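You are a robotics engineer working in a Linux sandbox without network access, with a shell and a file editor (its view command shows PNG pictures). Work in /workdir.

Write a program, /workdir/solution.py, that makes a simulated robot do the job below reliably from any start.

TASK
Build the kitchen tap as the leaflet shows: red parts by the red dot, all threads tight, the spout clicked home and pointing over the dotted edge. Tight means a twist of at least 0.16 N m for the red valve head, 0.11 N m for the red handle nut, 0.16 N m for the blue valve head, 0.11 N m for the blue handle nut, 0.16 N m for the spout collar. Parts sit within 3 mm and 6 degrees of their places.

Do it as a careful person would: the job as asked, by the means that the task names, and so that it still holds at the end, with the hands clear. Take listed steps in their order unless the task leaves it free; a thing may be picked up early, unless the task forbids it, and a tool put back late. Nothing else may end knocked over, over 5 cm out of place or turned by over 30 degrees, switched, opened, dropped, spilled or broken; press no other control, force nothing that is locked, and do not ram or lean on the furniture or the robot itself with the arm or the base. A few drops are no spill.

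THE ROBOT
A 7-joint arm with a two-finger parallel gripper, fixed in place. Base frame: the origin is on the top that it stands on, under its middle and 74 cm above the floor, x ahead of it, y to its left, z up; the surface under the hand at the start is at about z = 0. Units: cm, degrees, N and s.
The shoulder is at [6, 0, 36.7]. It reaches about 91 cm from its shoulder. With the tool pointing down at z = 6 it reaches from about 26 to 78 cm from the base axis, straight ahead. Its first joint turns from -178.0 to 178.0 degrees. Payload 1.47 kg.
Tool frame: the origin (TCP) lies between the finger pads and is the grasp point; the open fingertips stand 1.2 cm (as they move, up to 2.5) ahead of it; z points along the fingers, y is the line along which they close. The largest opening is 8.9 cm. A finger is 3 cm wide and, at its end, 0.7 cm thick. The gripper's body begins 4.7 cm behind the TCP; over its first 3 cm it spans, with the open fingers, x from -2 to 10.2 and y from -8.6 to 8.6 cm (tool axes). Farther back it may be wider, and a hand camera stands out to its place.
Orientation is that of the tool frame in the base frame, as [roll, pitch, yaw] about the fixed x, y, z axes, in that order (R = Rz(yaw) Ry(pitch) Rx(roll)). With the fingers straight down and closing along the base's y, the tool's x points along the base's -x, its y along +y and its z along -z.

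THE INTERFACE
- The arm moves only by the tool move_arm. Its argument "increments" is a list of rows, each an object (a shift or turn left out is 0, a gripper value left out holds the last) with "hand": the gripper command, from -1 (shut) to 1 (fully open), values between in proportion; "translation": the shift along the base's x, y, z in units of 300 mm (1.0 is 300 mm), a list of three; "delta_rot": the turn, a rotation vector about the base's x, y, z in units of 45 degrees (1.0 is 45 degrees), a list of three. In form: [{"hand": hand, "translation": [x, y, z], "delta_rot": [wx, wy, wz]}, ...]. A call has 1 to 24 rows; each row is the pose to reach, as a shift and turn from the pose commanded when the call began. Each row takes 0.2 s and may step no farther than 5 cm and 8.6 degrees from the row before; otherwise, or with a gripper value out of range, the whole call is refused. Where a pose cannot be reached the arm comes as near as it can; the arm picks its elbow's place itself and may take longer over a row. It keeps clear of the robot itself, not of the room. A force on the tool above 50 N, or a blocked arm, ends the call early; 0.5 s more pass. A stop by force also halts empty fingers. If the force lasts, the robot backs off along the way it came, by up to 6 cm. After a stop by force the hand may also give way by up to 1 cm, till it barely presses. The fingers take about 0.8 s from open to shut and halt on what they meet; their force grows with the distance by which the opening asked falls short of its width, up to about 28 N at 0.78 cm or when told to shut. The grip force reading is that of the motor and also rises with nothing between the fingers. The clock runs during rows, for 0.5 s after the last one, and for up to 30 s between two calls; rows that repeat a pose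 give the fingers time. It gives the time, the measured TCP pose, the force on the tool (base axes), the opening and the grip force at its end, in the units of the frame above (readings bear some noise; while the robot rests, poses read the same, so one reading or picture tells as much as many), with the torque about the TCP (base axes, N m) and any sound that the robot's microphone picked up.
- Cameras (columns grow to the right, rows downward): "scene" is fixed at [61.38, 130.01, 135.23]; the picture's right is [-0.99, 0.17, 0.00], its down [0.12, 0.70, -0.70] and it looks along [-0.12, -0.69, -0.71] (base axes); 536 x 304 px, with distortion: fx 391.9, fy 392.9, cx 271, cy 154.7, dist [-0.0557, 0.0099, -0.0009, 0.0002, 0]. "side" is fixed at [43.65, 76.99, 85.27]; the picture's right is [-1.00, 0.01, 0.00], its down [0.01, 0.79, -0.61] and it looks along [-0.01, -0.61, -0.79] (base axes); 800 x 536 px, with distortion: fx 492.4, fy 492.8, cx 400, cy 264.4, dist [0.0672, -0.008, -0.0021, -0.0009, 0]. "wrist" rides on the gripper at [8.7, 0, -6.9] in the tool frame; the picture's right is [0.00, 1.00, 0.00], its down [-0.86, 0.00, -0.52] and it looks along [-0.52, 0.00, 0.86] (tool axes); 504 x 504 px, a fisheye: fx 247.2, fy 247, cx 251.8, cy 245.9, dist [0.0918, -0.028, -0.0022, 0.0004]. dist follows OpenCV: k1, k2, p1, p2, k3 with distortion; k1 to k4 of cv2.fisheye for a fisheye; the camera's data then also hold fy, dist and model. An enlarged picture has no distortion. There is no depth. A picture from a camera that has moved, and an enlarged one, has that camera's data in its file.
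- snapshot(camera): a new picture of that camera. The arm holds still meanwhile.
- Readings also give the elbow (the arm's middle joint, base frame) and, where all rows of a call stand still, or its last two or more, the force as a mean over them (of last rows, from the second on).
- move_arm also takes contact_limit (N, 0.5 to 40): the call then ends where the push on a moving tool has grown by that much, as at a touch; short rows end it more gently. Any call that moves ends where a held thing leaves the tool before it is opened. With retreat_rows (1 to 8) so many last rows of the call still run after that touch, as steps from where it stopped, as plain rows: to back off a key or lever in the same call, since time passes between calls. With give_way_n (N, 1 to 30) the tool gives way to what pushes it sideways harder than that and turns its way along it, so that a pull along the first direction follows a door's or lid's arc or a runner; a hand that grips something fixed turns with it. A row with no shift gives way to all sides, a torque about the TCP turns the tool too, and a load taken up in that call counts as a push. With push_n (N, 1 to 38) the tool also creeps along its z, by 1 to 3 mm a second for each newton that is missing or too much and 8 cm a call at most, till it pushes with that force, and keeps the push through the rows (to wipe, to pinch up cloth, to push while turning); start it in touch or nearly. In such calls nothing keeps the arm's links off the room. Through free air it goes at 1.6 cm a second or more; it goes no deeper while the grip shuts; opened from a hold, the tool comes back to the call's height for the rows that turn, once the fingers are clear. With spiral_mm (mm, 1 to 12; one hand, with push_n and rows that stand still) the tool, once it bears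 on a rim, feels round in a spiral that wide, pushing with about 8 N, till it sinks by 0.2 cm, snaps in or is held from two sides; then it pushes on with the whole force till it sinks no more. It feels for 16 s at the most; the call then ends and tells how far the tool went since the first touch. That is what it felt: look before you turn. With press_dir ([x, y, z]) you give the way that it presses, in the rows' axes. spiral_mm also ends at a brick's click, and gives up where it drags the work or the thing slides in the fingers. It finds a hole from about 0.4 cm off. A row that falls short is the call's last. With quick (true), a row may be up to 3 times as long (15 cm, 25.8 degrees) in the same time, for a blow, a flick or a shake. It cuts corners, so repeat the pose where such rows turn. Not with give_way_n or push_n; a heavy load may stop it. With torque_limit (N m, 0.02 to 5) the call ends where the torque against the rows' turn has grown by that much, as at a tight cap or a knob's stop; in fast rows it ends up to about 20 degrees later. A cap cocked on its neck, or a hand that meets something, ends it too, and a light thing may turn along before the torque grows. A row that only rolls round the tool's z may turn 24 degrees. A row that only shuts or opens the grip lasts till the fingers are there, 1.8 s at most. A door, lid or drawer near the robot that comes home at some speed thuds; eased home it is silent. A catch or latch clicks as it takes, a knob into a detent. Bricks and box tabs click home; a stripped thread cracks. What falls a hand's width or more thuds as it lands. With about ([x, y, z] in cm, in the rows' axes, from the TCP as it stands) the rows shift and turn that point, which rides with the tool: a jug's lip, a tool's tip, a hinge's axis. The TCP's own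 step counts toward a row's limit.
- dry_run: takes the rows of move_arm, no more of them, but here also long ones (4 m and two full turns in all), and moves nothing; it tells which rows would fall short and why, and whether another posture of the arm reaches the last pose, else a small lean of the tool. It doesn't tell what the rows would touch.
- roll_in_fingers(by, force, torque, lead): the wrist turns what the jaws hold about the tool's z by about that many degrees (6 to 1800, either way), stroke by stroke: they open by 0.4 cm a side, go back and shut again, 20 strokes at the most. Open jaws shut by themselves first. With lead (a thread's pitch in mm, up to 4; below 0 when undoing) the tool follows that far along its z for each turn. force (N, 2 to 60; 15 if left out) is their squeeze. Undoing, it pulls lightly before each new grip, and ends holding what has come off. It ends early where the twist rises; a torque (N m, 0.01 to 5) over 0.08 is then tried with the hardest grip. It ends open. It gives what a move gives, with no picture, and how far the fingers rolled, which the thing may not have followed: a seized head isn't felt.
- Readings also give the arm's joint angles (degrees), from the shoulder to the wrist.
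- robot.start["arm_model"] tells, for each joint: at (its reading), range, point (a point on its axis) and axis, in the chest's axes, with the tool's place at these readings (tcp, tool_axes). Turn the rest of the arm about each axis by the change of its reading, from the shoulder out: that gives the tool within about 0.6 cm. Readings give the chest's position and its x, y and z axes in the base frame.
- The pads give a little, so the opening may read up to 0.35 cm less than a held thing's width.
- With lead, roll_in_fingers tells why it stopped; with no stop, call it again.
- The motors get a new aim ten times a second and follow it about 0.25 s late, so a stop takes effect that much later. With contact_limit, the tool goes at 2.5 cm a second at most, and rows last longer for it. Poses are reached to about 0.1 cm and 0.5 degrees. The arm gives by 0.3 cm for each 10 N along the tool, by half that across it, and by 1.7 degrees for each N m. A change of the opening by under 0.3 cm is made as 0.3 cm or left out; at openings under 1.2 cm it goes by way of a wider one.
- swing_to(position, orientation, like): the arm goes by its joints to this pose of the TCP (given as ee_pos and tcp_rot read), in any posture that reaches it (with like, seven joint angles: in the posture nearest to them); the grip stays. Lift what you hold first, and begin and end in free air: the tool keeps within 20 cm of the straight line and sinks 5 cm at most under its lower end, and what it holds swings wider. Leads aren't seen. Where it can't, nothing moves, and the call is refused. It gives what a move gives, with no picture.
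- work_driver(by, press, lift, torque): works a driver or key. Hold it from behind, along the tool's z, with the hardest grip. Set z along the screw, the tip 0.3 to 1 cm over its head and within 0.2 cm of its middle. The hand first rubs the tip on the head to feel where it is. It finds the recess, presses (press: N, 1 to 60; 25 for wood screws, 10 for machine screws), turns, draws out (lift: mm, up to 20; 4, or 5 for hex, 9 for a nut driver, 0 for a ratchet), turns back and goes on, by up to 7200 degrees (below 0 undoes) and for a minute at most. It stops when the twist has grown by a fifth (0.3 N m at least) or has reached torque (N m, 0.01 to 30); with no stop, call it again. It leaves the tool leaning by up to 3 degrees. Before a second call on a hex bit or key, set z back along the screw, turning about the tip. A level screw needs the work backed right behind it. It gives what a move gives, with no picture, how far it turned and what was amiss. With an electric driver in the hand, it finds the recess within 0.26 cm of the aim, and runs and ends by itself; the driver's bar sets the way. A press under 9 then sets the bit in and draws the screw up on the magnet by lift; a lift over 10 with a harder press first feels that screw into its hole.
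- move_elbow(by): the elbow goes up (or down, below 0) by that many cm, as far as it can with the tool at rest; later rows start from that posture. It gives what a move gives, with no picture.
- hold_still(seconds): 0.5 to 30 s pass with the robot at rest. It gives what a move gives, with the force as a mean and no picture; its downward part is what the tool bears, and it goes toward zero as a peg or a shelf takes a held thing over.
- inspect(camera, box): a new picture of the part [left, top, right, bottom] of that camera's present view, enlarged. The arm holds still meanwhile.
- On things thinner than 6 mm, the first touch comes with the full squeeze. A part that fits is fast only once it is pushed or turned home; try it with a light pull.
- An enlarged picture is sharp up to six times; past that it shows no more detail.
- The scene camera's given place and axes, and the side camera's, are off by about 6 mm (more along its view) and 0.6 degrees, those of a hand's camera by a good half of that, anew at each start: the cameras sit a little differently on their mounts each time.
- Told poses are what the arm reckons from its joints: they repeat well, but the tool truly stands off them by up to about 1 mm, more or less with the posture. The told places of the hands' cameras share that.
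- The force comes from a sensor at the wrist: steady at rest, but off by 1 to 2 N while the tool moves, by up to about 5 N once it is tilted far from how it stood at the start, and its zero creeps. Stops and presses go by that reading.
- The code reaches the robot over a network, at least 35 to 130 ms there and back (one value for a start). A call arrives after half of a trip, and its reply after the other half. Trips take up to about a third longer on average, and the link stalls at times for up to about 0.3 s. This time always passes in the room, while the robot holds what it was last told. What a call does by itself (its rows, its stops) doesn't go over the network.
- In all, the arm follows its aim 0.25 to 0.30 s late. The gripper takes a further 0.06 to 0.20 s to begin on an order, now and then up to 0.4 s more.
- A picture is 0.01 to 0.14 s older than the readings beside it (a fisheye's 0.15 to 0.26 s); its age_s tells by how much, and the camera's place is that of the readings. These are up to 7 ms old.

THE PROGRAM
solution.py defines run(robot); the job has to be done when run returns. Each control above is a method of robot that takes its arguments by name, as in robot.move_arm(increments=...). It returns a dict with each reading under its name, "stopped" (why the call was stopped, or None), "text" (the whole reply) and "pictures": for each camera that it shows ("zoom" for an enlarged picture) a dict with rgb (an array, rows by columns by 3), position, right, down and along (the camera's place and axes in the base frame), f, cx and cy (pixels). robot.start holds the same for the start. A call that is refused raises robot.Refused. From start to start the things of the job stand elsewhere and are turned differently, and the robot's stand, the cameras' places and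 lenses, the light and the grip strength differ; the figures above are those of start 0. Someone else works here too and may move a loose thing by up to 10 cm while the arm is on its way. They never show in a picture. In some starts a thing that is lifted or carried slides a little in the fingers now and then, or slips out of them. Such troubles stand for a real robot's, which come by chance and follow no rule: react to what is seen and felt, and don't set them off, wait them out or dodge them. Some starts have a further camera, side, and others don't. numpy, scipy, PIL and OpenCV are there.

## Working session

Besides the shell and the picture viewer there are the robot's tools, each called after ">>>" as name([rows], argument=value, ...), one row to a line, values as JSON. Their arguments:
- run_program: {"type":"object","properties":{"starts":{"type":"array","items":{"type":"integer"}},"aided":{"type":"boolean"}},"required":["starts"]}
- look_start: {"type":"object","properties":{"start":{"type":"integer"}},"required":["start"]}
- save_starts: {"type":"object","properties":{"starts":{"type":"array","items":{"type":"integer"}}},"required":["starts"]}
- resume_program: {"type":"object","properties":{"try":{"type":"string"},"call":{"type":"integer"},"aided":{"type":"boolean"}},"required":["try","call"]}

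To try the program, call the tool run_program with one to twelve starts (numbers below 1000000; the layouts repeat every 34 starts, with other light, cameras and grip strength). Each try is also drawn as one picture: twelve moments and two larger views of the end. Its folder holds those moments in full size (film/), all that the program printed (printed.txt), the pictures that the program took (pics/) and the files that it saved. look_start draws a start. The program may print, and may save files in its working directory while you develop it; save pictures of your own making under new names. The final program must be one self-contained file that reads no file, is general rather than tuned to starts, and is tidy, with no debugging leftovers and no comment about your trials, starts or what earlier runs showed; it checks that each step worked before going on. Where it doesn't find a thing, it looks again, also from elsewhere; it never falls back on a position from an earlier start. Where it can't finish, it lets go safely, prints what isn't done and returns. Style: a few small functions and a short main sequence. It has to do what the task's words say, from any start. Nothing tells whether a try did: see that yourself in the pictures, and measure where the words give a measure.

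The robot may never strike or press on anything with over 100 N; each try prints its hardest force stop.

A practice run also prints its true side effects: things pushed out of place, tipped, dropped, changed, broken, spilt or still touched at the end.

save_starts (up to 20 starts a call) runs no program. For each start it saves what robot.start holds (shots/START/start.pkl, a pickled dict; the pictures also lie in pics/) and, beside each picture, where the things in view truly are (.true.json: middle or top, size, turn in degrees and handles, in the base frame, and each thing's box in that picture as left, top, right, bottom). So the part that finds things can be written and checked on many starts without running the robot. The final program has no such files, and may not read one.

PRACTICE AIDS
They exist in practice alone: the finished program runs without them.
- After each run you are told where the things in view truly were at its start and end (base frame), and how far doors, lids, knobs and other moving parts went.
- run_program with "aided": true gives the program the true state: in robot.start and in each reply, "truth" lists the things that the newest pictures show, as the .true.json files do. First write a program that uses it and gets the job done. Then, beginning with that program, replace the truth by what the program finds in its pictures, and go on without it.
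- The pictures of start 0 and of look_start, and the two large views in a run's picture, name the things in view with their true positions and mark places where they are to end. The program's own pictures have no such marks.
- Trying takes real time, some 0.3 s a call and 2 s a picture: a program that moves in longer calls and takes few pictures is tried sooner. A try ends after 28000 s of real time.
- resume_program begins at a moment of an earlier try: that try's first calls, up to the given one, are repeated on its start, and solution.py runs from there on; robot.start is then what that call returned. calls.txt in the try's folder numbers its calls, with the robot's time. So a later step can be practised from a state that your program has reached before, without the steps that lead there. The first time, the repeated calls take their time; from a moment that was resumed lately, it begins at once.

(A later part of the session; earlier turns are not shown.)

>>> run_program(starts=[300,301,302,303,304,305,306,307,308,309], aided=false)

```text
start 300: the program ran to its end; ended at 1977 s after 1330 calls; force stops 0; side effects: none; picture: runs/037_start300/film.png
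truly, at the start (base frame, cm): chrome rosette middle [56.1, 45.0, 0.6], turned -7.0 degrees; fibre gasket middle [56.0, 32.0, 2.2], turned -135.0 degrees; chrome rosette middle [34.1, 22.1, 0.6], turned 51.0 degrees; fibre gasket middle [50.7, 26.7, 2.2], turned -135.0 degrees; chrome rosette middle [35.4, 9.9, 0.6], turned -171.0 degrees; fibre gasket middle [45.4, 21.4, 2.2], turned -135.0 degrees; valve plunger middle [60.9, 21.8, 3.1], turned -34.0 degrees; chrome shroud middle [29.6, -27.1, 3.3], turned 135.0 degrees; cross handle middle [19.9, -15.8, 2.0], turned -133.0 degrees; valve plunger middle [59.4, 17.8, 3.1], turned -51.0 degrees; chrome shroud middle [40.5, -20.1, 2.8], turned 46.0 degrees; cross handle middle [13.8, -22.3, 2.0], turned -133.0 degrees; red valve head middle [73.4, 30.0, 1.3], turned -39.0 degrees; blue valve head middle [49.8, 14.5, 4.5], turned -135.0 degrees; blue handle nut middle [9.5, -15.6, 2.0], turned -133.0 degrees; spout collar middle [20.1, -28.2, 2.2], turned 159.0 degrees
truly, at the end (base frame, cm): chrome rosette middle [34.1, -11.4, 5.3], turned -66.0 degrees; fibre gasket middle [34.1, -11.4, 7.3], turned -180.0 degrees; chrome rosette middle [40.5, -5.1, 5.3], turned -9.0 degrees; fibre gasket middle [40.4, -5.1, 7.3], turned 180.0 degrees; chrome rosette middle [46.9, 1.2, 5.3], turned 173.0 degrees; fibre gasket middle [46.9, 1.3, 7.3], turned -165.0 degrees; valve plunger middle [46.8, 1.3, 7.8], turned -49.0 degrees; chrome shroud middle [46.9, 1.2, 8.6], turned -180.0 degrees; cross handle middle [34.1, -11.4, 12.3], turned -45.0 degrees; valve plunger middle [34.1, -11.4, 7.8], turned -80.0 degrees; chrome shroud middle [34.1, -11.4, 8.6], turned 61.0 degrees; cross handle middle [46.9, 1.3, 12.3], turned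 -135.0 degrees; red valve head middle [46.8, 1.3, 10.7], turned -26.0 degrees; red handle nut middle [46.8, 1.3, 13.9], turned 96.0 degrees; blue valve head middle [34.1, -11.4, 10.7], turned 19.0 degrees; blue handle nut middle [34.1, -11.4, 13.9], turned -100.0 degrees
The tap is built.

start 301: the program ran to its end; ended at 2199 s after 1506 calls; force stops 0; side effects: none; picture: runs/037_start301/film.png
truly, at the start (base frame, cm): chrome rosette middle [68.3, 29.4, 0.6], turned 59.0 degrees; fibre gasket middle [52.5, 28.4, 2.2], turned -135.0 degrees; chrome rosette middle [30.6, 25.6, 0.6], turned -3.0 degrees; fibre gasket middle [47.2, 23.1, 2.2], turned -135.0 degrees; chrome rosette middle [51.6, 3.3, 1.8], turned 49.0 degrees; fibre gasket middle [41.9, 17.8, 2.2], turned -135.0 degrees; valve plunger middle [54.9, 12.5, 3.1], turned 20.0 degrees; chrome shroud middle [27.9, -32.0, 2.8], turned 109.0 degrees; cross handle middle [16.8, -18.5, 2.0], turned -135.0 degrees; valve plunger middle [50.6, 15.2, 3.1], turned -135.0 degrees; chrome shroud middle [-2.9, -36.2, 2.0], turned -40.0 degrees; cross handle middle [10.5, -24.9, 2.0], turned -135.0 degrees; red valve head middle [39.6, 8.3, 1.3], turned 4.0 degrees; red handle nut middle [29.3, 13.0, 0.8], turned -48.0 degrees; blue valve head middle [46.2, 12.3, 2.3], turned -113.0 degrees; blue handle nut middle [6.4, -18.0, 2.0], turned -135.0 degrees
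truly, at the end (base frame, cm): chrome rosette middle [43.3, -2.2, 5.3], turned 29.0 degrees; fibre gasket middle [30.6, -15.0, 7.3], turned 165.0 degrees; chrome rosette middle [37.0, -8.6, 5.3], turned -63.0 degrees; fibre gasket middle [36.9, -8.6, 7.2], turned 180.0 degrees; chrome rosette middle [30.6, -15.0, 5.3], turned 18.0 degrees; fibre gasket middle [43.3, -2.2, 7.3], turned -165.0 degrees; valve plunger middle [30.6, -15.0, 7.8], turned -23.0 degrees; chrome shroud middle [30.5, -15.0, 8.6], turned 139.0 degrees; cross handle middle [30.6, -14.9, 12.3], turned -45.0 degrees; valve plunger middle [43.3, -2.2, 7.8], turned -150.0 degrees; chrome shroud middle [43.2, -2.2, 8.6], turned 149.0 degrees; cross handle middle [43.3, -2.2, 12.3], turned -135.0 degrees; red valve head middle [43.3, -2.2, 10.7], turned -39.0 degrees; red handle nut middle [43.3, -2.2, 13.9], turned -96.0 degrees; blue valve head middle [30.5, -15.0, 10.7], turned -105.0 degrees; blue handle nut middle [30.5, -15.0, 13.9], turned -107.0 degrees
Looking for the shroud again
The tap is built.

start 302: the program ran to its end; ended at 2157 s after 1458 calls; force stops 0; side effects: none; picture: runs/037_start302/film.png
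truly, at the start (base frame, cm): chrome rosette middle [0.3, 48.9, 0.6], turned 68.0 degrees; fibre gasket middle [17.0, 67.2, 2.2], turned -90.0 degrees; chrome rosette middle [18.3, 39.6, 0.6], turned 142.0 degrees; fibre gasket middle [17.0, 59.7, 2.2], turned -90.0 degrees; chrome rosette middle [31.1, 72.1, 1.8], turned 61.0 degrees; fibre gasket middle [17.0, 52.2, 2.2], turned -90.0 degrees; valve plunger middle [21.5, 62.1, 3.1], turned -152.0 degrees; chrome shroud middle [42.0, 18.9, 2.8], turned 166.0 degrees; cross handle middle [25.0, 8.8, 2.0], turned -90.0 degrees; valve plunger middle [29.1, 55.1, 3.1], turned 158.0 degrees; chrome shroud middle [28.6, -16.0, 2.8], turned 68.0 degrees; cross handle middle [25.0, -0.2, 2.0], turned -90.0 degrees; red valve head middle [16.2, 76.4, 1.3], turned -178.0 degrees; red handle nut middle [33.4, -1.2, 2.0], turned 97.0 degrees; blue valve head middle [25.0, 50.5, 4.5], turned -90.0 degrees; blue handle nut middle [17.3, 1.8, 2.0], turned -90.0 degrees
truly, at the end (base frame, cm): chrome rosette middle [32.3, 21.0, 5.3], turned 24.0 degrees; fibre gasket middle [32.3, 21.1, 7.3], turned -120.0 degrees; chrome rosette middle [32.3, 39.0, 5.3], turned 142.0 degrees; fibre gasket middle [32.3, 30.0, 7.2], turned -120.0 degrees; chrome rosette middle [32.3, 30.0, 5.3], turned 31.0 degrees; fibre gasket middle [32.2, 39.0, 7.3], turned -106.0 degrees; valve plunger middle [32.3, 21.0, 7.8], turned 177.0 degrees; chrome shroud middle [32.2, 39.0, 8.6], turned -162.0 degrees; cross handle middle [32.2, 21.0, 12.3], turned -91.0 degrees; valve plunger middle [32.2, 39.0, 7.8], turned 158.0 degrees; chrome shroud middle [32.2, 20.9, 8.6], turned 157.0 degrees; cross handle middle [32.2, 39.0, 12.3], turned -92.0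 degrees; red valve head middle [32.2, 39.0, 10.7], turned -26.0 degrees; red handle nut middle [32.2, 39.0, 13.9], turned 110.0 degrees; blue valve head middle [32.2, 21.0, 10.7], turned 78.0 degrees; blue handle nut middle [32.2, 21.0, 13.9], turned -72.0 degrees
Looking for the shroud again
The tap is built.

start 303: the program ran to its end; ended at 2133 s after 1387 calls; force stops 0; side effects: none; picture: runs/037_start303/film.png
truly, at the start (base frame, cm): chrome rosette middle [77.7, -14.3, 0.6], turned -167.0 degrees; fibre gasket middle [67.2, -17.0, 2.2], turned 180.0 degrees; chrome rosette middle [53.2, -35.4, 1.8], turned -92.0 degrees; fibre gasket middle [59.7, -17.0, 2.2], turned 180.0 degrees; chrome rosette middle [37.9, -11.6, 0.6], turned -143.0 degrees; fibre gasket middle [52.2, -17.0, 2.2], turned 180.0 degrees; valve plunger middle [62.7, -26.6, 3.1], turned -113.0 degrees; chrome shroud middle [-15.0, -38.6, 3.3], turned 174.0 degrees; cross handle middle [8.4, -25.9, 2.0], turned 179.0 degrees; valve plunger middle [58.3, -22.4, 3.1], turned -1.0 degrees; chrome shroud middle [12.5, -33.7, 4.0], turned 180.0 degrees; cross handle middle [-0.6, -25.7, 2.0], turned 179.0 degrees; red valve head middle [67.7, -21.8, 2.3], turned 116.0 degrees; red handle nut middle [25.2, -20.8, 0.8], turned -2.0 degrees; blue valve head middle [48.9, -28.5, 2.3], turned -133.0 degrees; blue handle nut middle [1.6, -18.0, 2.0], turned 179.0 degrees
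truly, at the end (base frame, cm): chrome rosette middle [30.0, -32.2, 5.3], turned 143.0 degrees; fibre gasket middle [21.0, -32.2, 7.3], turned 90.0 degrees; chrome rosette middle [21.0, -32.2, 5.3], turned -122.0 degrees; fibre gasket middle [30.0, -32.2, 7.2], turned 135.0 degrees; chrome rosette middle [39.0, -32.2, 5.3], turned -173.0 degrees; fibre gasket middle [39.0, -32.2, 7.3], turned 150.0 degrees; valve plunger middle [21.0, -32.1, 7.8], turned -143.0 degrees; chrome shroud middle [21.0, -32.2, 8.6], turned -124.0 degrees; cross handle middle [21.0, -32.2, 12.3], turned -180.0 degrees; valve plunger middle [38.9, -32.2, 7.8], turned -16.0 degrees; chrome shroud middle [39.0, -32.2, 8.6], turned 165.0 degrees; cross handle middle [39.0, -32.3, 12.3], turned 180.0 degrees; red valve head middle [39.0, -32.2, 10.7], turned 170.0 degrees; red handle nut middle [39.0, -32.2, 13.9], turned -123.0 degrees; blue valve head middle [21.0, -32.2, 10.7], turned -145.0 degrees; blue handle nut middle [21.0, -32.2, 13.9], turned -149.0 degrees
The tap is built.

start 304: the program ran to its end; ended at 2011 s after 1314 calls; force stops 0; side effects: none; picture: runs/037_start304/film.png
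truly, at the start (base frame, cm): chrome rosette middle [64.9, 24.0, 0.6], turned -2.0 degrees; fibre gasket middle [48.9, 24.9, 2.2], turned -135.0 degrees; chrome rosette middle [28.0, 22.2, 0.6], turned 85.0 degrees; fibre gasket middle [43.6, 19.6, 2.2], turned -135.0 degrees; chrome rosette middle [28.2, 4.9, 0.6], turned -67.0 degrees; fibre gasket middle [38.3, 14.3, 2.2], turned -135.0 degrees; valve plunger middle [49.7, 18.6, 3.1], turned -179.0 degrees; chrome shroud middle [15.2, -42.9, 2.8], turned 117.0 degrees; cross handle middle [13.3, -22.1, 2.0], turned -135.0 degrees; valve plunger middle [46.9, 15.0, 3.1], turned -147.0 degrees; chrome shroud middle [0.8, -44.5, 2.8], turned -56.0 degrees; cross handle middle [6.9, -28.4, 2.0], turned -135.0 degrees; red valve head middle [49.2, -1.6, 2.3], turned -20.0 degrees; red handle nut middle [-6.2, -32.7, 2.0], turned 116.0 degrees; blue valve head middle [45.5, 3.3, 2.3], turned -95.0 degrees; blue handle nut middle [2.9, -21.6, 2.0], turned -135.0 degrees
truly, at the end (base frame, cm): chrome rosette middle [33.4, -12.2, 5.3], turned -47.0 degrees; fibre gasket middle [39.8, -5.8, 7.3], turned -180.0 degrees; chrome rosette middle [39.8, -5.8, 5.3], turned 26.0 degrees; fibre gasket middle [33.4, -12.1, 7.3], turned 165.0 degrees; chrome rosette middle [27.1, -18.5, 5.3], turned -126.0 degrees; fibre gasket middle [27.0, -18.5, 7.3], turned 151.0 degrees; valve plunger middle [27.0, -18.6, 7.8], turned 105.0 degrees; chrome shroud middle [39.8, -5.8, 8.6], turned 177.0 degrees; cross handle middle [27.0, -18.5, 12.3], turned -45.0 degrees; valve plunger middle [39.8, -5.8, 7.8], turned -179.0 degrees; chrome shroud middle [27.0, -18.5, 8.6], turned -10.0 degrees; cross handle middle [39.8, -5.8, 12.3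], turned -135.0 degrees; red valve head middle [39.7, -5.8, 10.7], turned -41.0 degrees; red handle nut middle [39.7, -5.8, 13.9], turned -137.0 degrees; blue valve head middle [27.0, -18.5, 10.7], turned 168.0 degrees; blue handle nut middle [27.0, -18.5, 13.9], turned -120.0 degrees
The tap is built.

start 305: the program ran to its end; ended at 2363 s after 1612 calls; force stops 2, the hardest at 50 N; side effects: none; picture: runs/037_start305/film.png
truly, at the start (base frame, cm): chrome rosette middle [8.6, 62.2, 0.6], turned -1.0 degrees; fibre gasket middle [17.0, 52.2, 2.2], turned -90.0 degrees; chrome rosette middle [16.5, 18.7, 0.6], turned 42.0 degrees; fibre gasket middle [17.0, 44.7, 2.2], turned -90.0 degrees; chrome rosette middle [33.3, 53.6, 1.8], turned 60.0 degrees; fibre gasket middle [17.0, 37.2, 2.2], turned -90.0 degrees; valve plunger middle [29.0, 45.9, 3.1], turned 155.0 degrees; chrome shroud middle [34.5, -18.5, 4.0], turned 179.0 degrees; cross handle middle [25.0, -6.2, 2.0], turned -90.0 degrees; valve plunger middle [27.9, 40.3, 3.1], turned 169.0 degrees; chrome shroud middle [40.0, -25.6, 3.3], turned 96.0 degrees; cross handle middle [25.0, -15.2, 2.0], turned -90.0 degrees; red valve head middle [5.9, 32.1, 1.3], turned 180.0 degrees; red handle nut middle [38.7, -9.6, 1.3], turned 151.0 degrees; blue valve head middle [25.0, 35.5, 4.5], turned -90.0 degrees; blue handle nut middle [17.3, -13.2, 2.0], turned -90.0 degrees
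truly, at the end (base frame, cm): chrome rosette middle [32.2, 15.0, 5.3], turned -61.0 degrees; fibre gasket middle [32.2, 15.0, 7.2], turned -134.0 degrees; chrome rosette middle [32.2, 24.0, 5.3], turned 38.0 degrees; fibre gasket middle [32.2, 6.0, 7.3], turned -150.0 degrees; chrome rosette middle [32.2, 6.0, 5.3], turned 15.0 degrees; fibre gasket middle [32.2, 24.0, 7.3], turned -120.0 degrees; valve plunger middle [32.2, 24.0, 7.8], turned 141.0 degrees; chrome shroud middle [32.2, 6.0, 8.6], turned 127.0 degrees; cross handle middle [32.2, 6.0, 12.3], turned 0.0 degrees; valve plunger middle [32.2, 6.0, 7.8], turned 123.0 degrees; chrome shroud middle [32.1, 23.9, 8.6], turned 166.0 degrees; cross handle middle [32.2, 24.0, 12.3], turned -90.0 degrees; red valve head middle [32.2, 24.0, 10.7], turned -11.0 degrees; red handle nut middle [32.2, 24.0, 13.9], turned 151.0 degrees; blue valve head middle [32.2, 6.0, 10.7], turned 52.0 degrees; blue handle nut middle [32.2, 6.0, 13.9], turned -30.0 degrees
Trying again: the fingers did not close on the rosette
Looking for the rosette again
Trying again: the arm did not get there
The shroud has slipped out
The tap is built.

start 306: the program ran to its end; ended at 2343 s after 1641 calls; force stops 0; side effects: none; picture: runs/037_start306/film.png
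truly, at the start (base frame, cm): chrome rosette middle [41.8, 43.0, 0.6], turned 83.0 degrees; fibre gasket middle [52.5, 28.4, 2.2], turned -135.0 degrees; chrome rosette middle [26.9, 21.2, 0.6], turned 96.0 degrees; fibre gasket middle [47.2, 23.1, 2.2], turned -135.0 degrees; chrome rosette middle [50.9, 4.5, 1.8], turned 82.0 degrees; fibre gasket middle [41.9, 17.8, 2.2], turned -135.0 degrees; valve plunger middle [53.5, 12.5, 3.1], turned -144.0 degrees; chrome shroud middle [34.0, -25.3, 2.8], turned -157.0 degrees; cross handle middle [16.8, -18.5, 2.0], turned -135.0 degrees; valve plunger middle [51.9, 20.2, 3.1], turned -166.0 degrees; chrome shroud middle [10.2, -43.6, 3.3], turned 42.0 degrees; cross handle middle [10.5, -24.9, 2.0], turned -135.0 degrees; red valve head middle [35.0, 4.5, 1.3], turned -82.0 degrees; red handle nut middle [28.6, -2.1, 0.8], turned -2.0 degrees; blue valve head middle [43.6, 12.4, 2.3], turned 52.0 degrees; spout collar middle [22.9, -36.2, 1.0], turned 36.0 degrees
truly, at the end (base frame, cm): chrome rosette middle [37.0, -8.6, 5.3], turned 24.0 degrees; fibre gasket middle [30.5, -15.0, 7.3], turned 165.0 degrees; chrome rosette middle [30.6, -15.0, 5.3], turned 21.0 degrees; fibre gasket middle [43.4, -2.3, 7.3], turned -165.0 degrees; chrome rosette middle [43.4, -2.3, 5.3], turned 82.0 degrees; fibre gasket middle [37.0, -8.6, 7.2], turned 180.0 degrees; valve plunger middle [43.4, -2.2, 7.8], turned -159.0 degrees; chrome shroud middle [30.5, -14.9, 8.6], turned -137.0 degrees; cross handle middle [30.6, -14.9, 12.3], turned -45.0 degrees; valve plunger middle [30.6, -15.0, 7.8], turned 134.0 degrees; chrome shroud middle [43.3, -2.2, 8.6], turned 134.0 degrees; cross handle middle [43.3, -2.3, 12.3], turned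 -136.0 degrees; red valve head middle [43.3, -2.3, 10.7], turned -118.0 degrees; red handle nut middle [43.3, -2.3, 13.9], turned -131.0 degrees; blue valve head middle [30.5, -15.0, 10.7], turned -79.0 degrees; blue handle nut middle [30.5, -15.0, 13.9], turned -107.0 degrees
The shroud is not home yet
Trying again: the red nut does not go on
The tap is built.

start 307: the program ran to its end; ended at 2110 s after 1429 calls; force stops 0; side effects: none; picture: runs/037_start307/film.png
truly, at the start (base frame, cm): chrome rosette middle [31.8, 67.2, 0.6], turned -161.0 degrees; fibre gasket middle [17.0, 57.2, 2.2], turned -90.0 degrees; chrome rosette middle [21.3, 67.6, 0.6], turned -12.0 degrees; fibre gasket middle [17.0, 49.7, 2.2], turned -90.0 degrees; chrome rosette middle [35.0, 48.4, 1.8], turned -164.0 degrees; fibre gasket middle [17.0, 42.2, 2.2], turned -90.0 degrees; valve plunger middle [23.6, 54.7, 3.1], turned -123.0 degrees; chrome shroud middle [15.5, 25.8, 2.8], turned 10.0 degrees; cross handle middle [25.0, -1.2, 2.0], turned -90.0 degrees; valve plunger middle [23.0, 47.3, 3.1], turned 29.0 degrees; chrome shroud middle [28.0, -26.5, 2.8], turned 172.0 degrees; cross handle middle [25.0, -10.2, 2.0], turned -90.0 degrees; red valve head middle [12.0, 41.4, 1.2], turned -121.0 degrees; red handle nut middle [39.4, -15.0, 0.8], turned -73.0 degrees; blue valve head middle [25.0, 40.5, 4.5], turned -90.0 degrees; blue handle nut middle [17.3, -8.2, 2.0], turned -90.0 degrees
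truly, at the end (base frame, cm): chrome rosette middle [32.2, 20.0, 5.3], turned 155.0 degrees; fibre gasket middle [32.2, 11.0, 7.3], turned -135.0 degrees; chrome rosette middle [32.2, 29.1, 5.3], turned -42.0 degrees; fibre gasket middle [32.2, 20.0, 7.2], turned -135.0 degrees; chrome rosette middle [32.2, 11.0, 5.3], turned 165.0 degrees; fibre gasket middle [32.2, 29.0, 7.3], turned -120.0 degrees; valve plunger middle [32.2, 11.1, 7.8], turned -167.0 degrees; chrome shroud middle [32.2, 11.0, 8.6], turned -35.0 degrees; cross handle middle [32.2, 11.0, 12.3], turned 0.0 degrees; valve plunger middle [32.2, 29.1, 7.8], turned -1.0 degrees; chrome shroud middle [32.2, 29.0, 8.6], turned -116.0 degrees; cross handle middle [32.1, 29.0, 12.3], turned -90.0 degrees; red valve head middle [32.2, 29.0, 10.7], turned -39.0 degrees; red handle nut middle [32.2, 29.0, 13.9], turned 135.0 degrees; blue valve head middle [32.2, 11.0, 10.7], turned 64.0 degrees; blue handle nut middle [32.2, 11.0, 13.9], turned 39.0 degrees
Trying again: the arm did not get there
The blue nut has slipped out
The tap is built.

start 308: the program ran to its end; ended at 2480 s after 1705 calls; force stops 0; side effects: none; picture: runs/037_start308/film.png
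truly, at the start (base frame, cm): chrome rosette middle [33.6, 59.2, 1.3], turned -4.0 degrees; fibre gasket middle [17.0, 52.2, 2.2], turned -90.0 degrees; chrome rosette middle [25.0, 62.8, 0.6], turned 47.0 degrees; fibre gasket middle [17.0, 44.7, 2.2], turned -90.0 degrees; chrome rosette middle [33.0, 36.2, 1.8], turned -90.0 degrees; fibre gasket middle [17.0, 37.2, 2.2], turned -90.0 degrees; valve plunger middle [25.0, 47.9, 3.1], turned -90.0 degrees; chrome shroud middle [39.9, -21.3, 3.3], turned 16.0 degrees; cross handle middle [25.0, -6.2, 2.0], turned -90.0 degrees; valve plunger middle [22.0, 43.0, 3.1], turned 99.0 degrees; chrome shroud middle [31.6, -15.4, 4.0], turned -177.0 degrees; cross handle middle [25.0, -15.2, 2.0], turned -90.0 degrees; red valve head middle [12.1, 35.1, 1.2], turned -84.0 degrees; red handle nut middle [19.2, 22.7, 0.8], turned -118.0 degrees; blue valve head middle [23.8, 37.6, 2.3], turned -108.0 degrees; blue handle nut middle [17.3, -13.2, 2.0], turned -90.0 degrees
truly, at the end (base frame, cm): chrome rosette middle [32.2, 15.1, 5.3], turned -65.0 degrees; fibre gasket middle [32.2, 6.0, 7.3], turned -150.0 degrees; chrome rosette middle [32.2, 24.1, 5.3], turned 17.0 degrees; fibre gasket middle [32.2, 24.0, 7.3], turned -120.0 degrees; chrome rosette middle [32.2, 6.0, 5.3], turned -135.0 degrees; fibre gasket middle [32.2, 15.0, 7.2], turned -150.0 degrees; valve plunger middle [32.1, 24.0, 7.8], turned -121.0 degrees; chrome shroud middle [32.2, 6.0, 8.6], turned 60.0 degrees; cross handle middle [32.2, 6.0, 12.3], turned 0.0 degrees; valve plunger middle [32.2, 6.0, 7.8], turned 23.0 degrees; chrome shroud middle [32.1, 24.0, 8.6], turned -90.0 degrees; cross handle middle [32.1, 24.0, 12.3], turned -90.0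 degrees; red valve head middle [32.2, 24.0, 10.7], turned -173.0 degrees; red handle nut middle [32.2, 24.0, 13.9], turned -145.0 degrees; blue valve head middle [32.2, 6.0, 10.7], turned -75.0 degrees; blue handle nut middle [32.2, 6.0, 13.9], turned -61.0 degrees
Trying again: the arm did not get there
The red head has slipped out
Trying again: the arm did not get there
The red head has slipped out
The tap is built.

start 309: the program ran to its end; ended at 2182 s after 1510 calls; force stops 0; side effects: none; picture: runs/037_start309/film.png
truly, at the start (base frame, cm): chrome rosette middle [50.0, 39.1, 0.6], turned -115.0 degrees; fibre gasket middle [52.5, 28.4, 2.2], turned -135.0 degrees; chrome rosette middle [69.7, 26.1, 0.6], turned -83.0 degrees; fibre gasket middle [47.2, 23.1, 2.2], turned -135.0 degrees; chrome rosette middle [53.6, 5.5, 1.8], turned -41.0 degrees; fibre gasket middle [41.9, 17.8, 2.2], turned -135.0 degrees; valve plunger middle [46.6, 17.1, 3.1], turned -110.0 degrees; chrome shroud middle [20.3, -25.4, 4.0], turned -136.0 degrees; cross handle middle [14.7, -20.4, 2.0], turned -136.0 degrees; valve plunger middle [53.3, 17.1, 3.1], turned 126.0 degrees; chrome shroud middle [18.4, -32.7, 4.0], turned -8.0 degrees; cross handle middle [8.3, -26.6, 2.0], turned -136.0 degrees; red valve head middle [37.2, 8.0, 1.3], turned -28.0 degrees; red handle nut middle [-1.8, -33.5, 2.0], turned -148.0 degrees; blue valve head middle [49.7, 11.0, 2.3], turned -2.0 degrees; blue handle nut middle [4.3, -19.7, 2.0], turned -136.0 degrees
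truly, at the end (base frame, cm): chrome rosette middle [43.3, -2.3, 5.3], turned -161.0 degrees; fibre gasket middle [36.9, -8.6, 7.2], turned 179.0 degrees; chrome rosette middle [37.0, -8.6, 5.3], turned -114.0 degrees; fibre gasket middle [43.4, -2.3, 7.3], turned -165.0 degrees; chrome rosette middle [30.6, -15.0, 5.3], turned -57.0 degrees; fibre gasket middle [30.6, -15.0, 7.3], turned 165.0 degrees; valve plunger middle [43.3, -2.3, 7.8], turned -142.0 degrees; chrome shroud middle [43.3, -2.3, 8.6], turned -75.0 degrees; cross handle middle [43.3, -2.3, 12.3], turned -45.0 degrees; valve plunger middle [30.6, -15.0, 7.8], turned 81.0 degrees; chrome shroud middle [30.6, -15.0, 8.6], turned 37.0 degrees; cross handle middle [30.5, -15.0, 12.3], turned -135.0 degrees; red valve head middle [43.3, -2.3, 10.7], turned 68.0 degrees; red handle nut middle [43.3, -2.3, 13.9], turned -41.0 degrees; blue valve head middle [30.5, -15.0, 10.7], turned -58.0 degrees; blue handle nut middle [30.5, -15.0, 13.9], turned -108.0 degrees
Trying again: the arm did not get there
The red head has slipped out
The tap is built.
```

```bash
cd /workdir; cp solution.py final_037.py; cat > s78.py <<'E'
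import cv2,numpy as np
for name,rng in(('ta',range(300,305)),('tb',range(305,310))):
    rows=[]
    for s in rng:
        im=cv2.imread(f'runs/037_start{s}/film.png'); im=im[600:].copy()
        cv2.putText(im,str(s),(5,45),0,1,(0,0,255),2); rows.append(np.hstack([im[:,:640],im[:,750:1170]]))
    cv2.imwrite(name+'.png',np.vstack(rows))
E
./py s78.py; head -5 runs/037_start305/calls.txt | cut -c1-200; grep -n -i "force" runs/037_start305/calls.txt | grep -v "as much as was asked" | cut -c1-250 | head; ls runs/037_start305 runs/037_start305/pics | head -20; ls runs/037_start305/pics | tail -6
```

```text
1 2.4 s swing_to
2 3.5 s swing_to
3 4.6 s hold_still
4 4.7 s inspect
5 6.4 s swing_to
runs/037_start305:
calls.txt
film
film.png
pics
printed.txt
solution.py

runs/037_start305/pics:
000_scene.json
000_scene.png
000_side.json
000_side.png
000_wrist.json
000_wrist.png
004_zoom.json
004_zoom.png
013_zoom.json
013_zoom.png
014_zoom.json
951_zoom.json
951_zoom.png
991_zoom.json
991_zoom.png
995_zoom.json
995_zoom.png
```

View /workdir/ta.png

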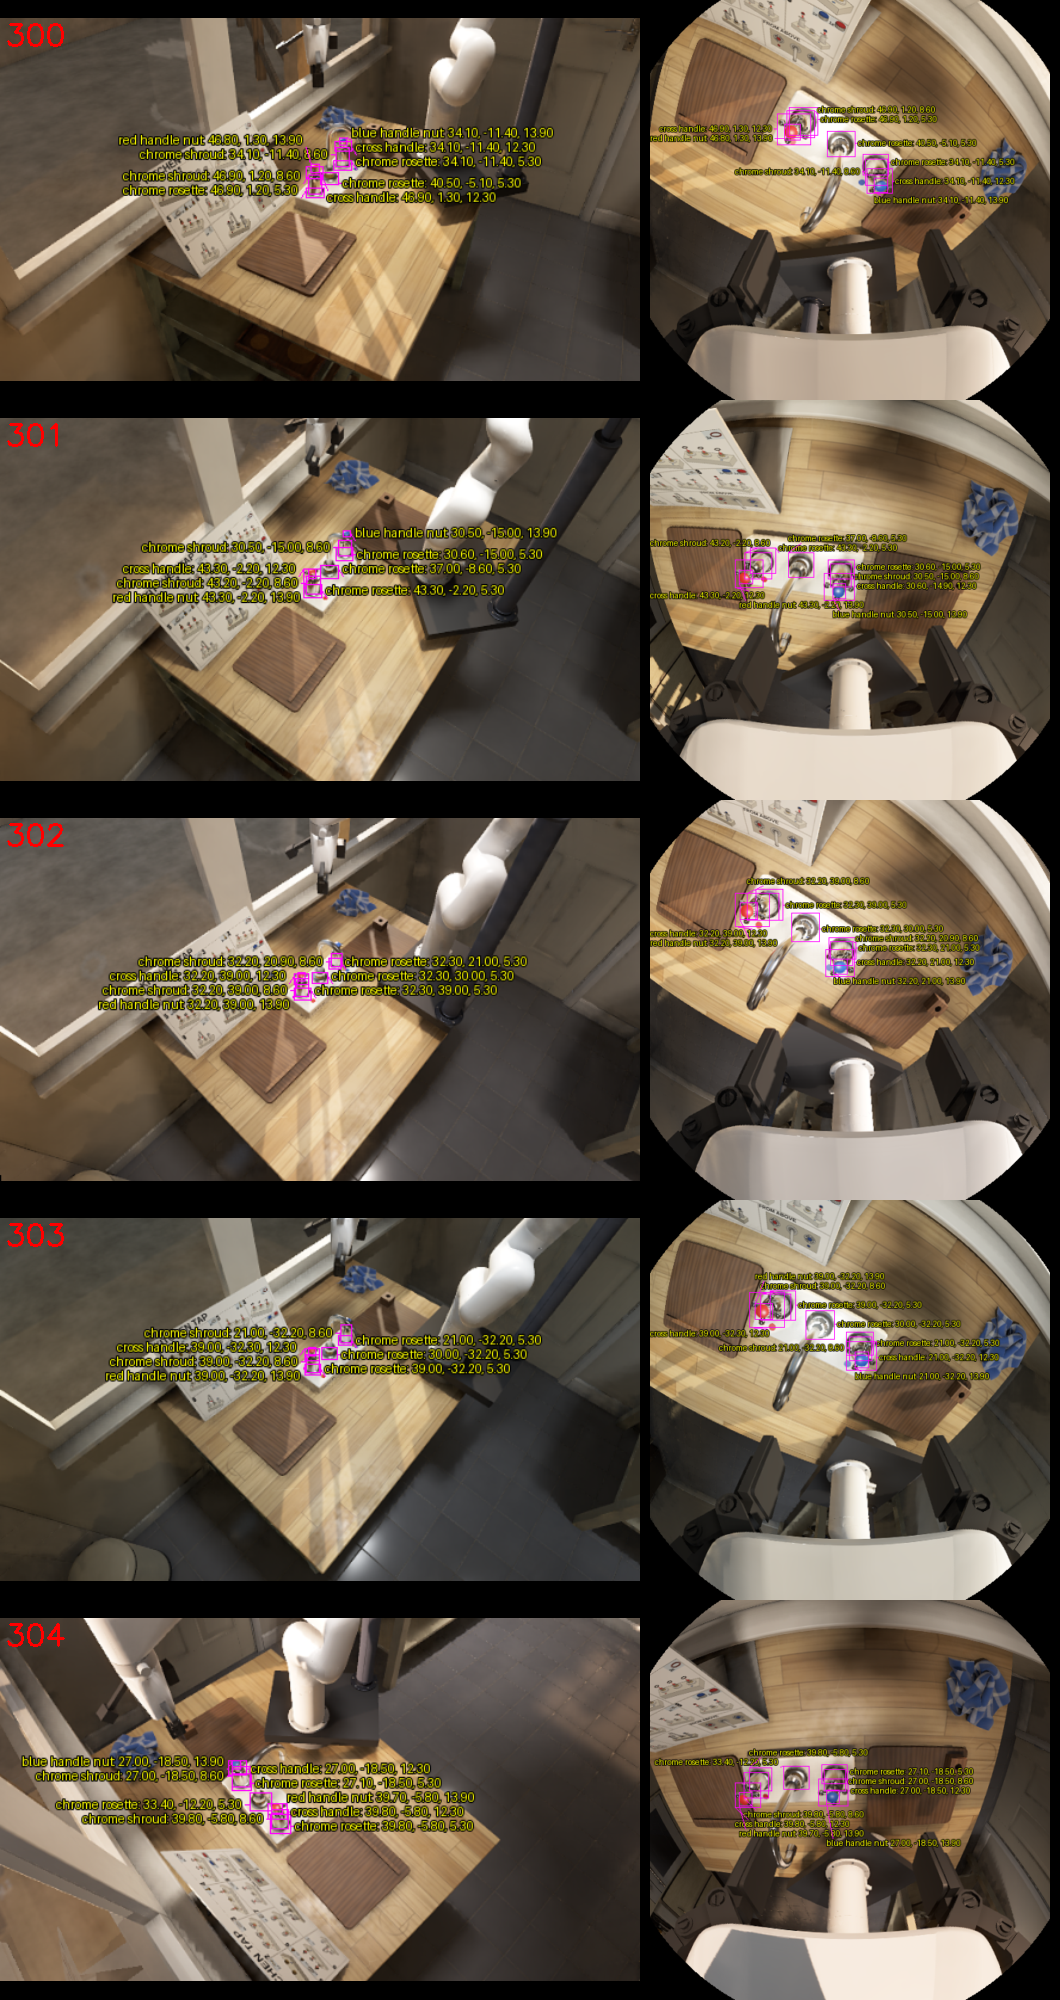

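View /workdir/tb.png

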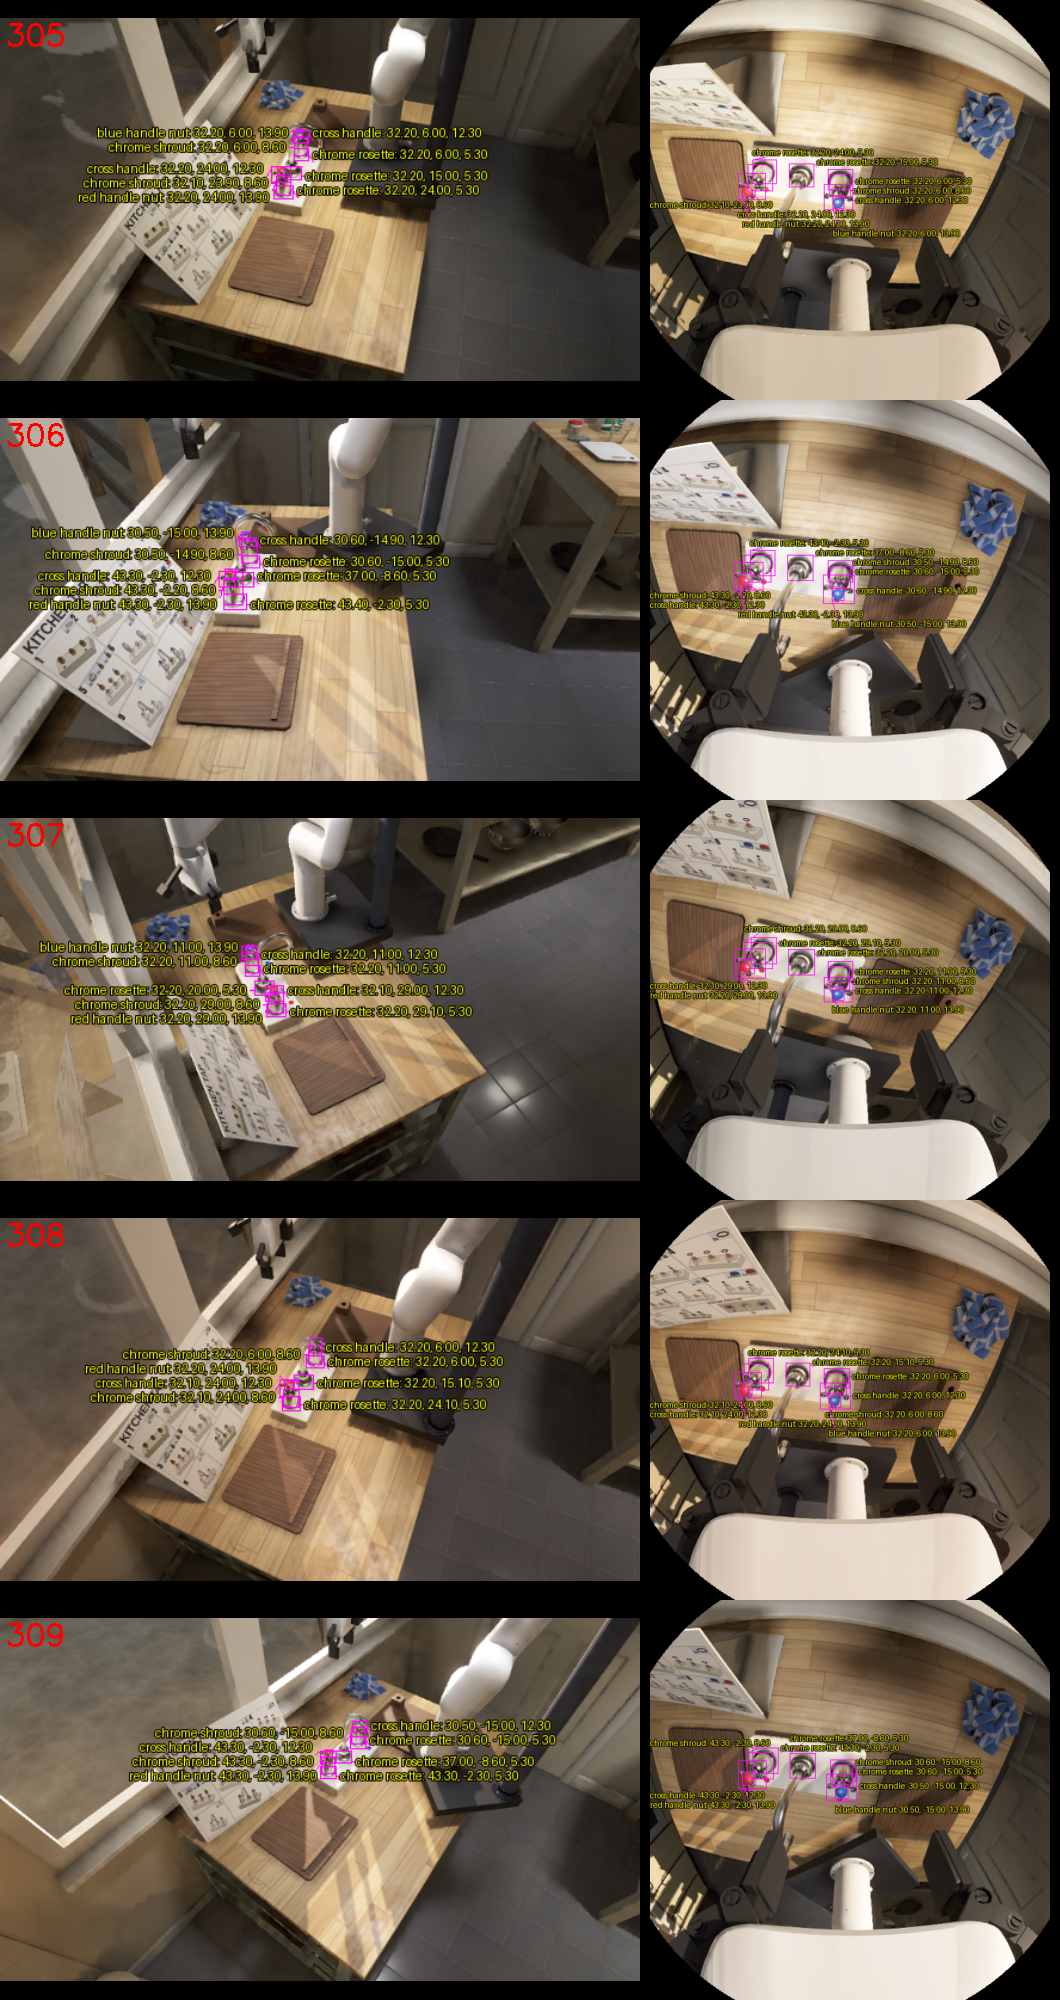

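```bash
cd /workdir; cat > s79.py <<'E'
import cv2,numpy as np,glob,re
def pics(s): return sorted(glob.glob(f'runs/037_start{s}/pics/*_zoom.png'),key=lambda f:int(re.findall(r'(\d+)_zoom',f)[0]))
def tile(f,t,n=300):
    im=cv2.resize(cv2.imread(f),(n,n)); im=(255*(im/255.)**.75).astype(np.uint8); cv2.putText(im,t,(4,20),0,.6,(0,0,255),2); return im
T=[tile(f,str(s)) for s in range(300,310) for f in pics(s)[-2:]]
cv2.imwrite('ta.png',np.vstack([np.hstack(T[k:k+4]) for k in range(0,20,4)]))
P=[f for f in pics(305) if 85<int(re.findall(r'(\d+)_zoom',f)[0])<330]; print([re.findall(r'(\d+)_zoom',f)[0] for f in P])
E
./py s79.py; awk '{printf "%s:%s:%s ", $1,$2,substr($4,1,4)}' runs/037_start305/calls.txt | cut -d' ' -f95-300 | fold -w 220
```

```text
['086', '087', '091', '092', '093', '094', '095', '096', '099', '100', '101', '102', '103', '104', '105', '109', '110', '111', '112', '113', '114', '115', '116', '117', '120', '121', '122', '123', '124', '125', '129', '130', '131', '132', '135', '136', '137', '138', '139', '144', '149', '157', '161', '168', '180', '227', '231', '238', '249', '253', '260', '271', '316', '321', '326', '327', '328']
95:65.6:insp 96:67.3:swin 97:68.4:hold 98:68.4:insp 99:68.5:insp 100:68.6:insp 101:68.7:insp 102:68.8:insp 103:68.9:insp 104:69.0:insp 105:69.1:insp 106:69.2:insp 107:70.5:swin 108:71.6:hold 109:71.6:insp 110:71.7:insp 1
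11:71.8:insp 112:71.9:insp 113:72.0:insp 114:72.1:insp 115:74.3:swin 116:75.4:hold 117:75.5:insp 118:75.5:insp 119:75.6:insp 120:75.7:insp 121:77.7:swin 122:78.8:hold 123:78.9:insp 124:79.0:insp 125:79.1:insp 126:79.2:in
sp 127:79.3:insp 128:92.9:dry_ 129:94.9:move 130:96.0:hold 131:96.1:insp 132:96.3:dry_ 133:99.7:move 134:100.8:hold 135:100.8:insp 136:127.1:dry_ 137:132.5:move 138:134.5:move 139:135.8:move 140:136.9:hold 141:137.0:insp
 142:137.1:dry_ 143:138.9:move 144:139.9:hold 145:140.0:insp 146:141.6:move 147:143.2:dry_ 148:143.3:dry_ 149:145.3:move 150:146.4:hold 151:146.4:insp 152:150.3:move 153:151.1:move 154:151.9:move 155:153.6:move 156:154.8
:move 157:154.9:dry_ 158:160.4:move 159:161.2:move 160:162.2:hold 161:162.3:insp 162:163.2:move 163:164.0:move 164:164.8:move 165:165.6:move 166:166.4:move 167:167.2:move 168:168.0:move 169:168.8:move 170:169.6:move 171:
170.6:move 172:171.4:move 173:172.2:move 174:173.0:move 175:173.9:move 176:174.7:move 177:175.5:move 178:176.3:move 179:177.2:move 180:178.0:move 181:178.8:move 182:179.6:move 183:180.5:move 184:181.3:move 185:182.2:move
 186:182.9:move 187:183.8:move 188:184.6:move 189:185.3:move 190:187.0:move 191:188.6:move 192:189.4:move 193:190.2:move 194:191.4:move 195:192.2:move 196:193.0:move 197:193.8:move 198:195.2:move 199:196.0:move 200:197.4
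:move 201:197.6:dry_ 202:201.2:move 203:202.3:hold 204:202.4:insp 205:202.4:dry_ 206:204.7:move 207:205.7:hold 208:205.8:insp 209:207.3:move 210:208.5:dry_ 211:209.4:dry_ 212:212.0:move 213:213.1:hold 214:213.1:insp 215:
216.9:move 216:218.1:move 217:219.1:move 218:220.5:move 219:222.1:move 220:222.3:dry_ 221:226.8:move 222:227.8:move 223:228.9:hold 224:228.9:insp 225:229.0:dry_ 226:230.8:move 227:231.9:hold 228:232.0:insp 229:233.5:move
 230:235.5:dry_ 231:235.6:dry_ 232:237.6:move 233:238.7:hold 234:238.8:insp 235:242.5:move 236:243.3:move 237:244.1:move 238:245.8:move 239:247.0:move 240:247.1:dry_ 241:252.5:move 242:253.5:move 243:254.6:hold 244:254.7
:insp 245:255.6:move 246:256.4:move 247:257.1:move 248:258.1:move 249:258.9:move 250:259.7:move 251:260.5:move 252:261.3:move 253:262.1:move 254:262.9:move 255:263.7:move 256:264.5:move 257:265.3:move 258:266.1:move 259:
266.9:move 260:267.7:move 261:268.5:move 262:269.3:move 263:270.1:move 264:270.9:move 265:271.7:move 266:272.5:move 267:273.3:move 268:274.1:move 269:274.9:move 270:275.7:move 271:276.5:move 272:277.3:move 273:278.9:move
 274:280.6:move 275:281.4:move 276:282.2:move 277:283.4:move 278:284.2:move 279:285.0:move 280:285.8:move 281:287.3:move 282:288.1:move 283:289.7:move 284:289.9:dry_ 285:291.9:move 286:292.9:hold 287:293.0:insp 288:293.1
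:dry_ 289:295.2:move 290:296.2:hold 291:296.3:insp 292:296.6:dry_ 293:300.1:move 294:302.0:swin 295:303.1:hold 296:303.1:insp 297:303.2:insp 298:303.3:insp 299:305.1:swin 300:306.4:hold
```

View /workdir/ta.png

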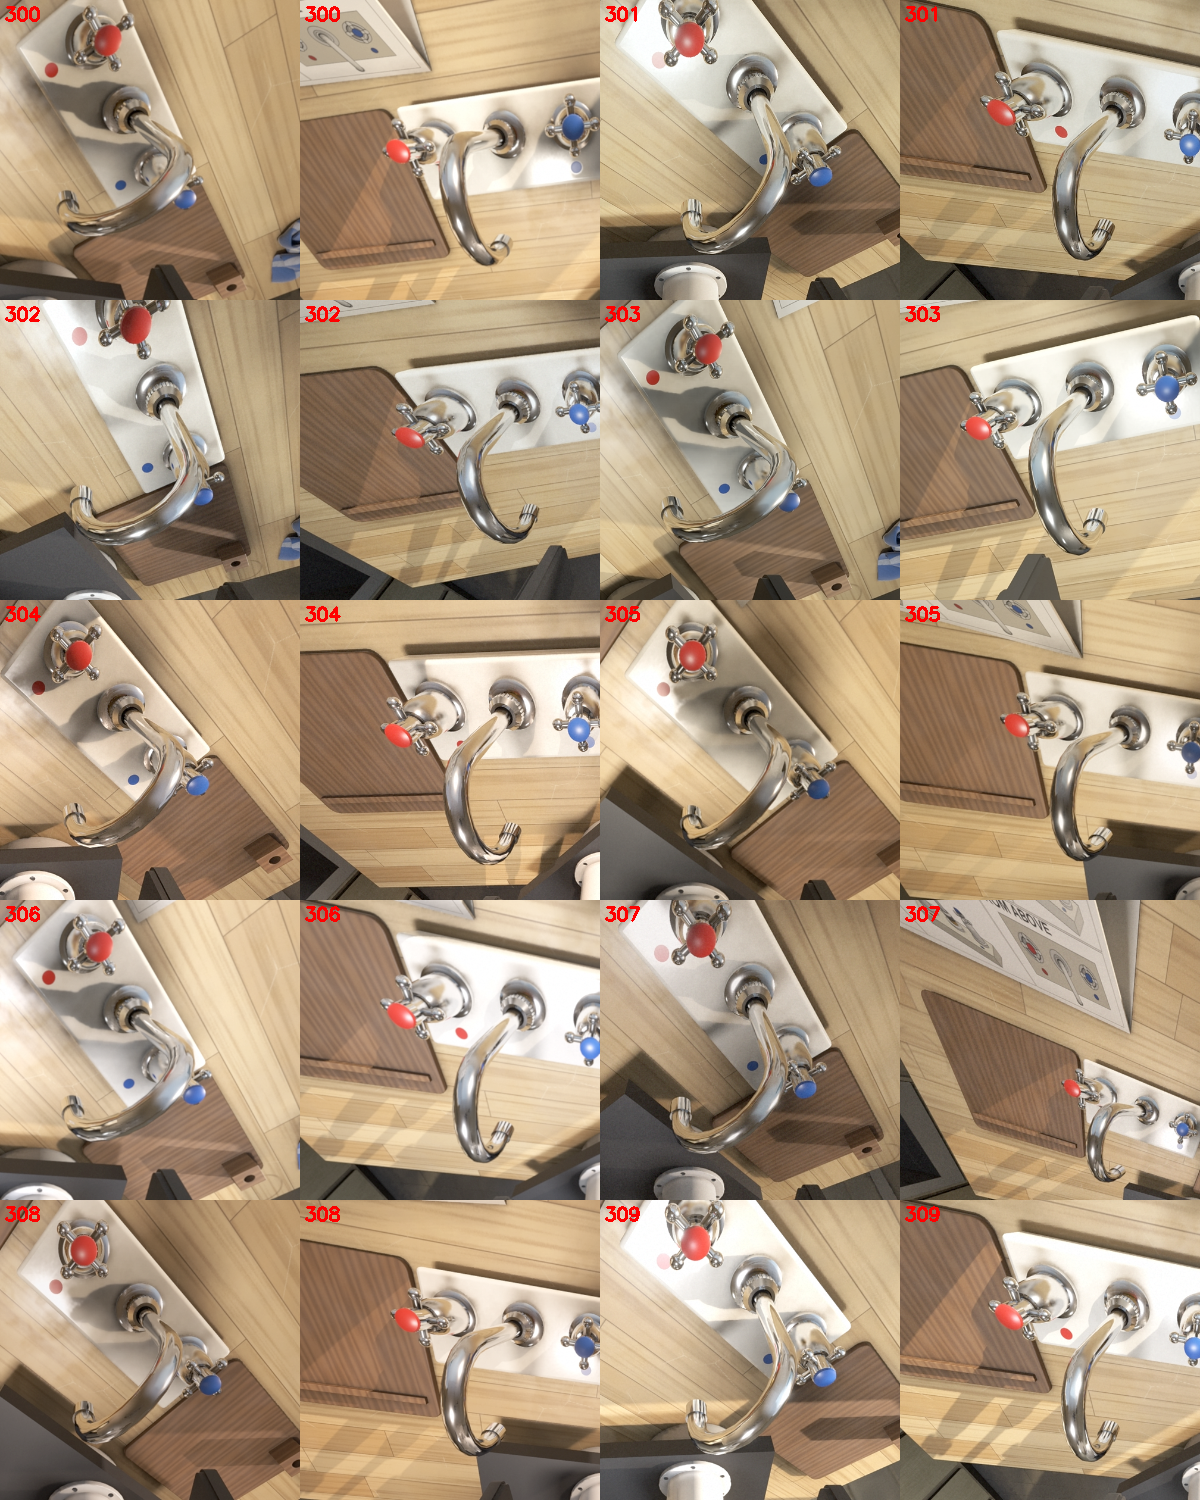

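```bash
cd /workdir; cmp solution.py final_037.py && cmp solution.py runs/037_start305/solution.py && echo same; cat > s80.py <<'E'
import cv2,numpy as np,glob,re
def num(f): return int(re.findall(r'(\d+)_zoom',f)[0])
P=sorted(glob.glob('runs/037_start305/pics/*_zoom.png'),key=num)
calls=[l.split() for l in open('runs/037_start305/calls.txt')]
ins=[int(c[0]) for c in calls if c[3].startswith('inspect')]
print(len(P),len(ins))
def tile(f,t,n=380):
    im=cv2.resize(cv2.imread(f),(n,n)); im=(255*(im/255.)**.75).astype(np.uint8); cv2.putText(im,t,(4,20),0,.6,(0,0,255),2); return im
T=[tile(f,f'call {c}') for f,c in zip(P,ins) if 200<c<292][:12]
T+=[T[0]*0]*(12-len(T))
cv2.imwrite('t.png',np.vstack([np.hstack(T[k:k+4]) for k in range(0,12,4)]))
E
./py s80.py
```

```text
same
272 272
```

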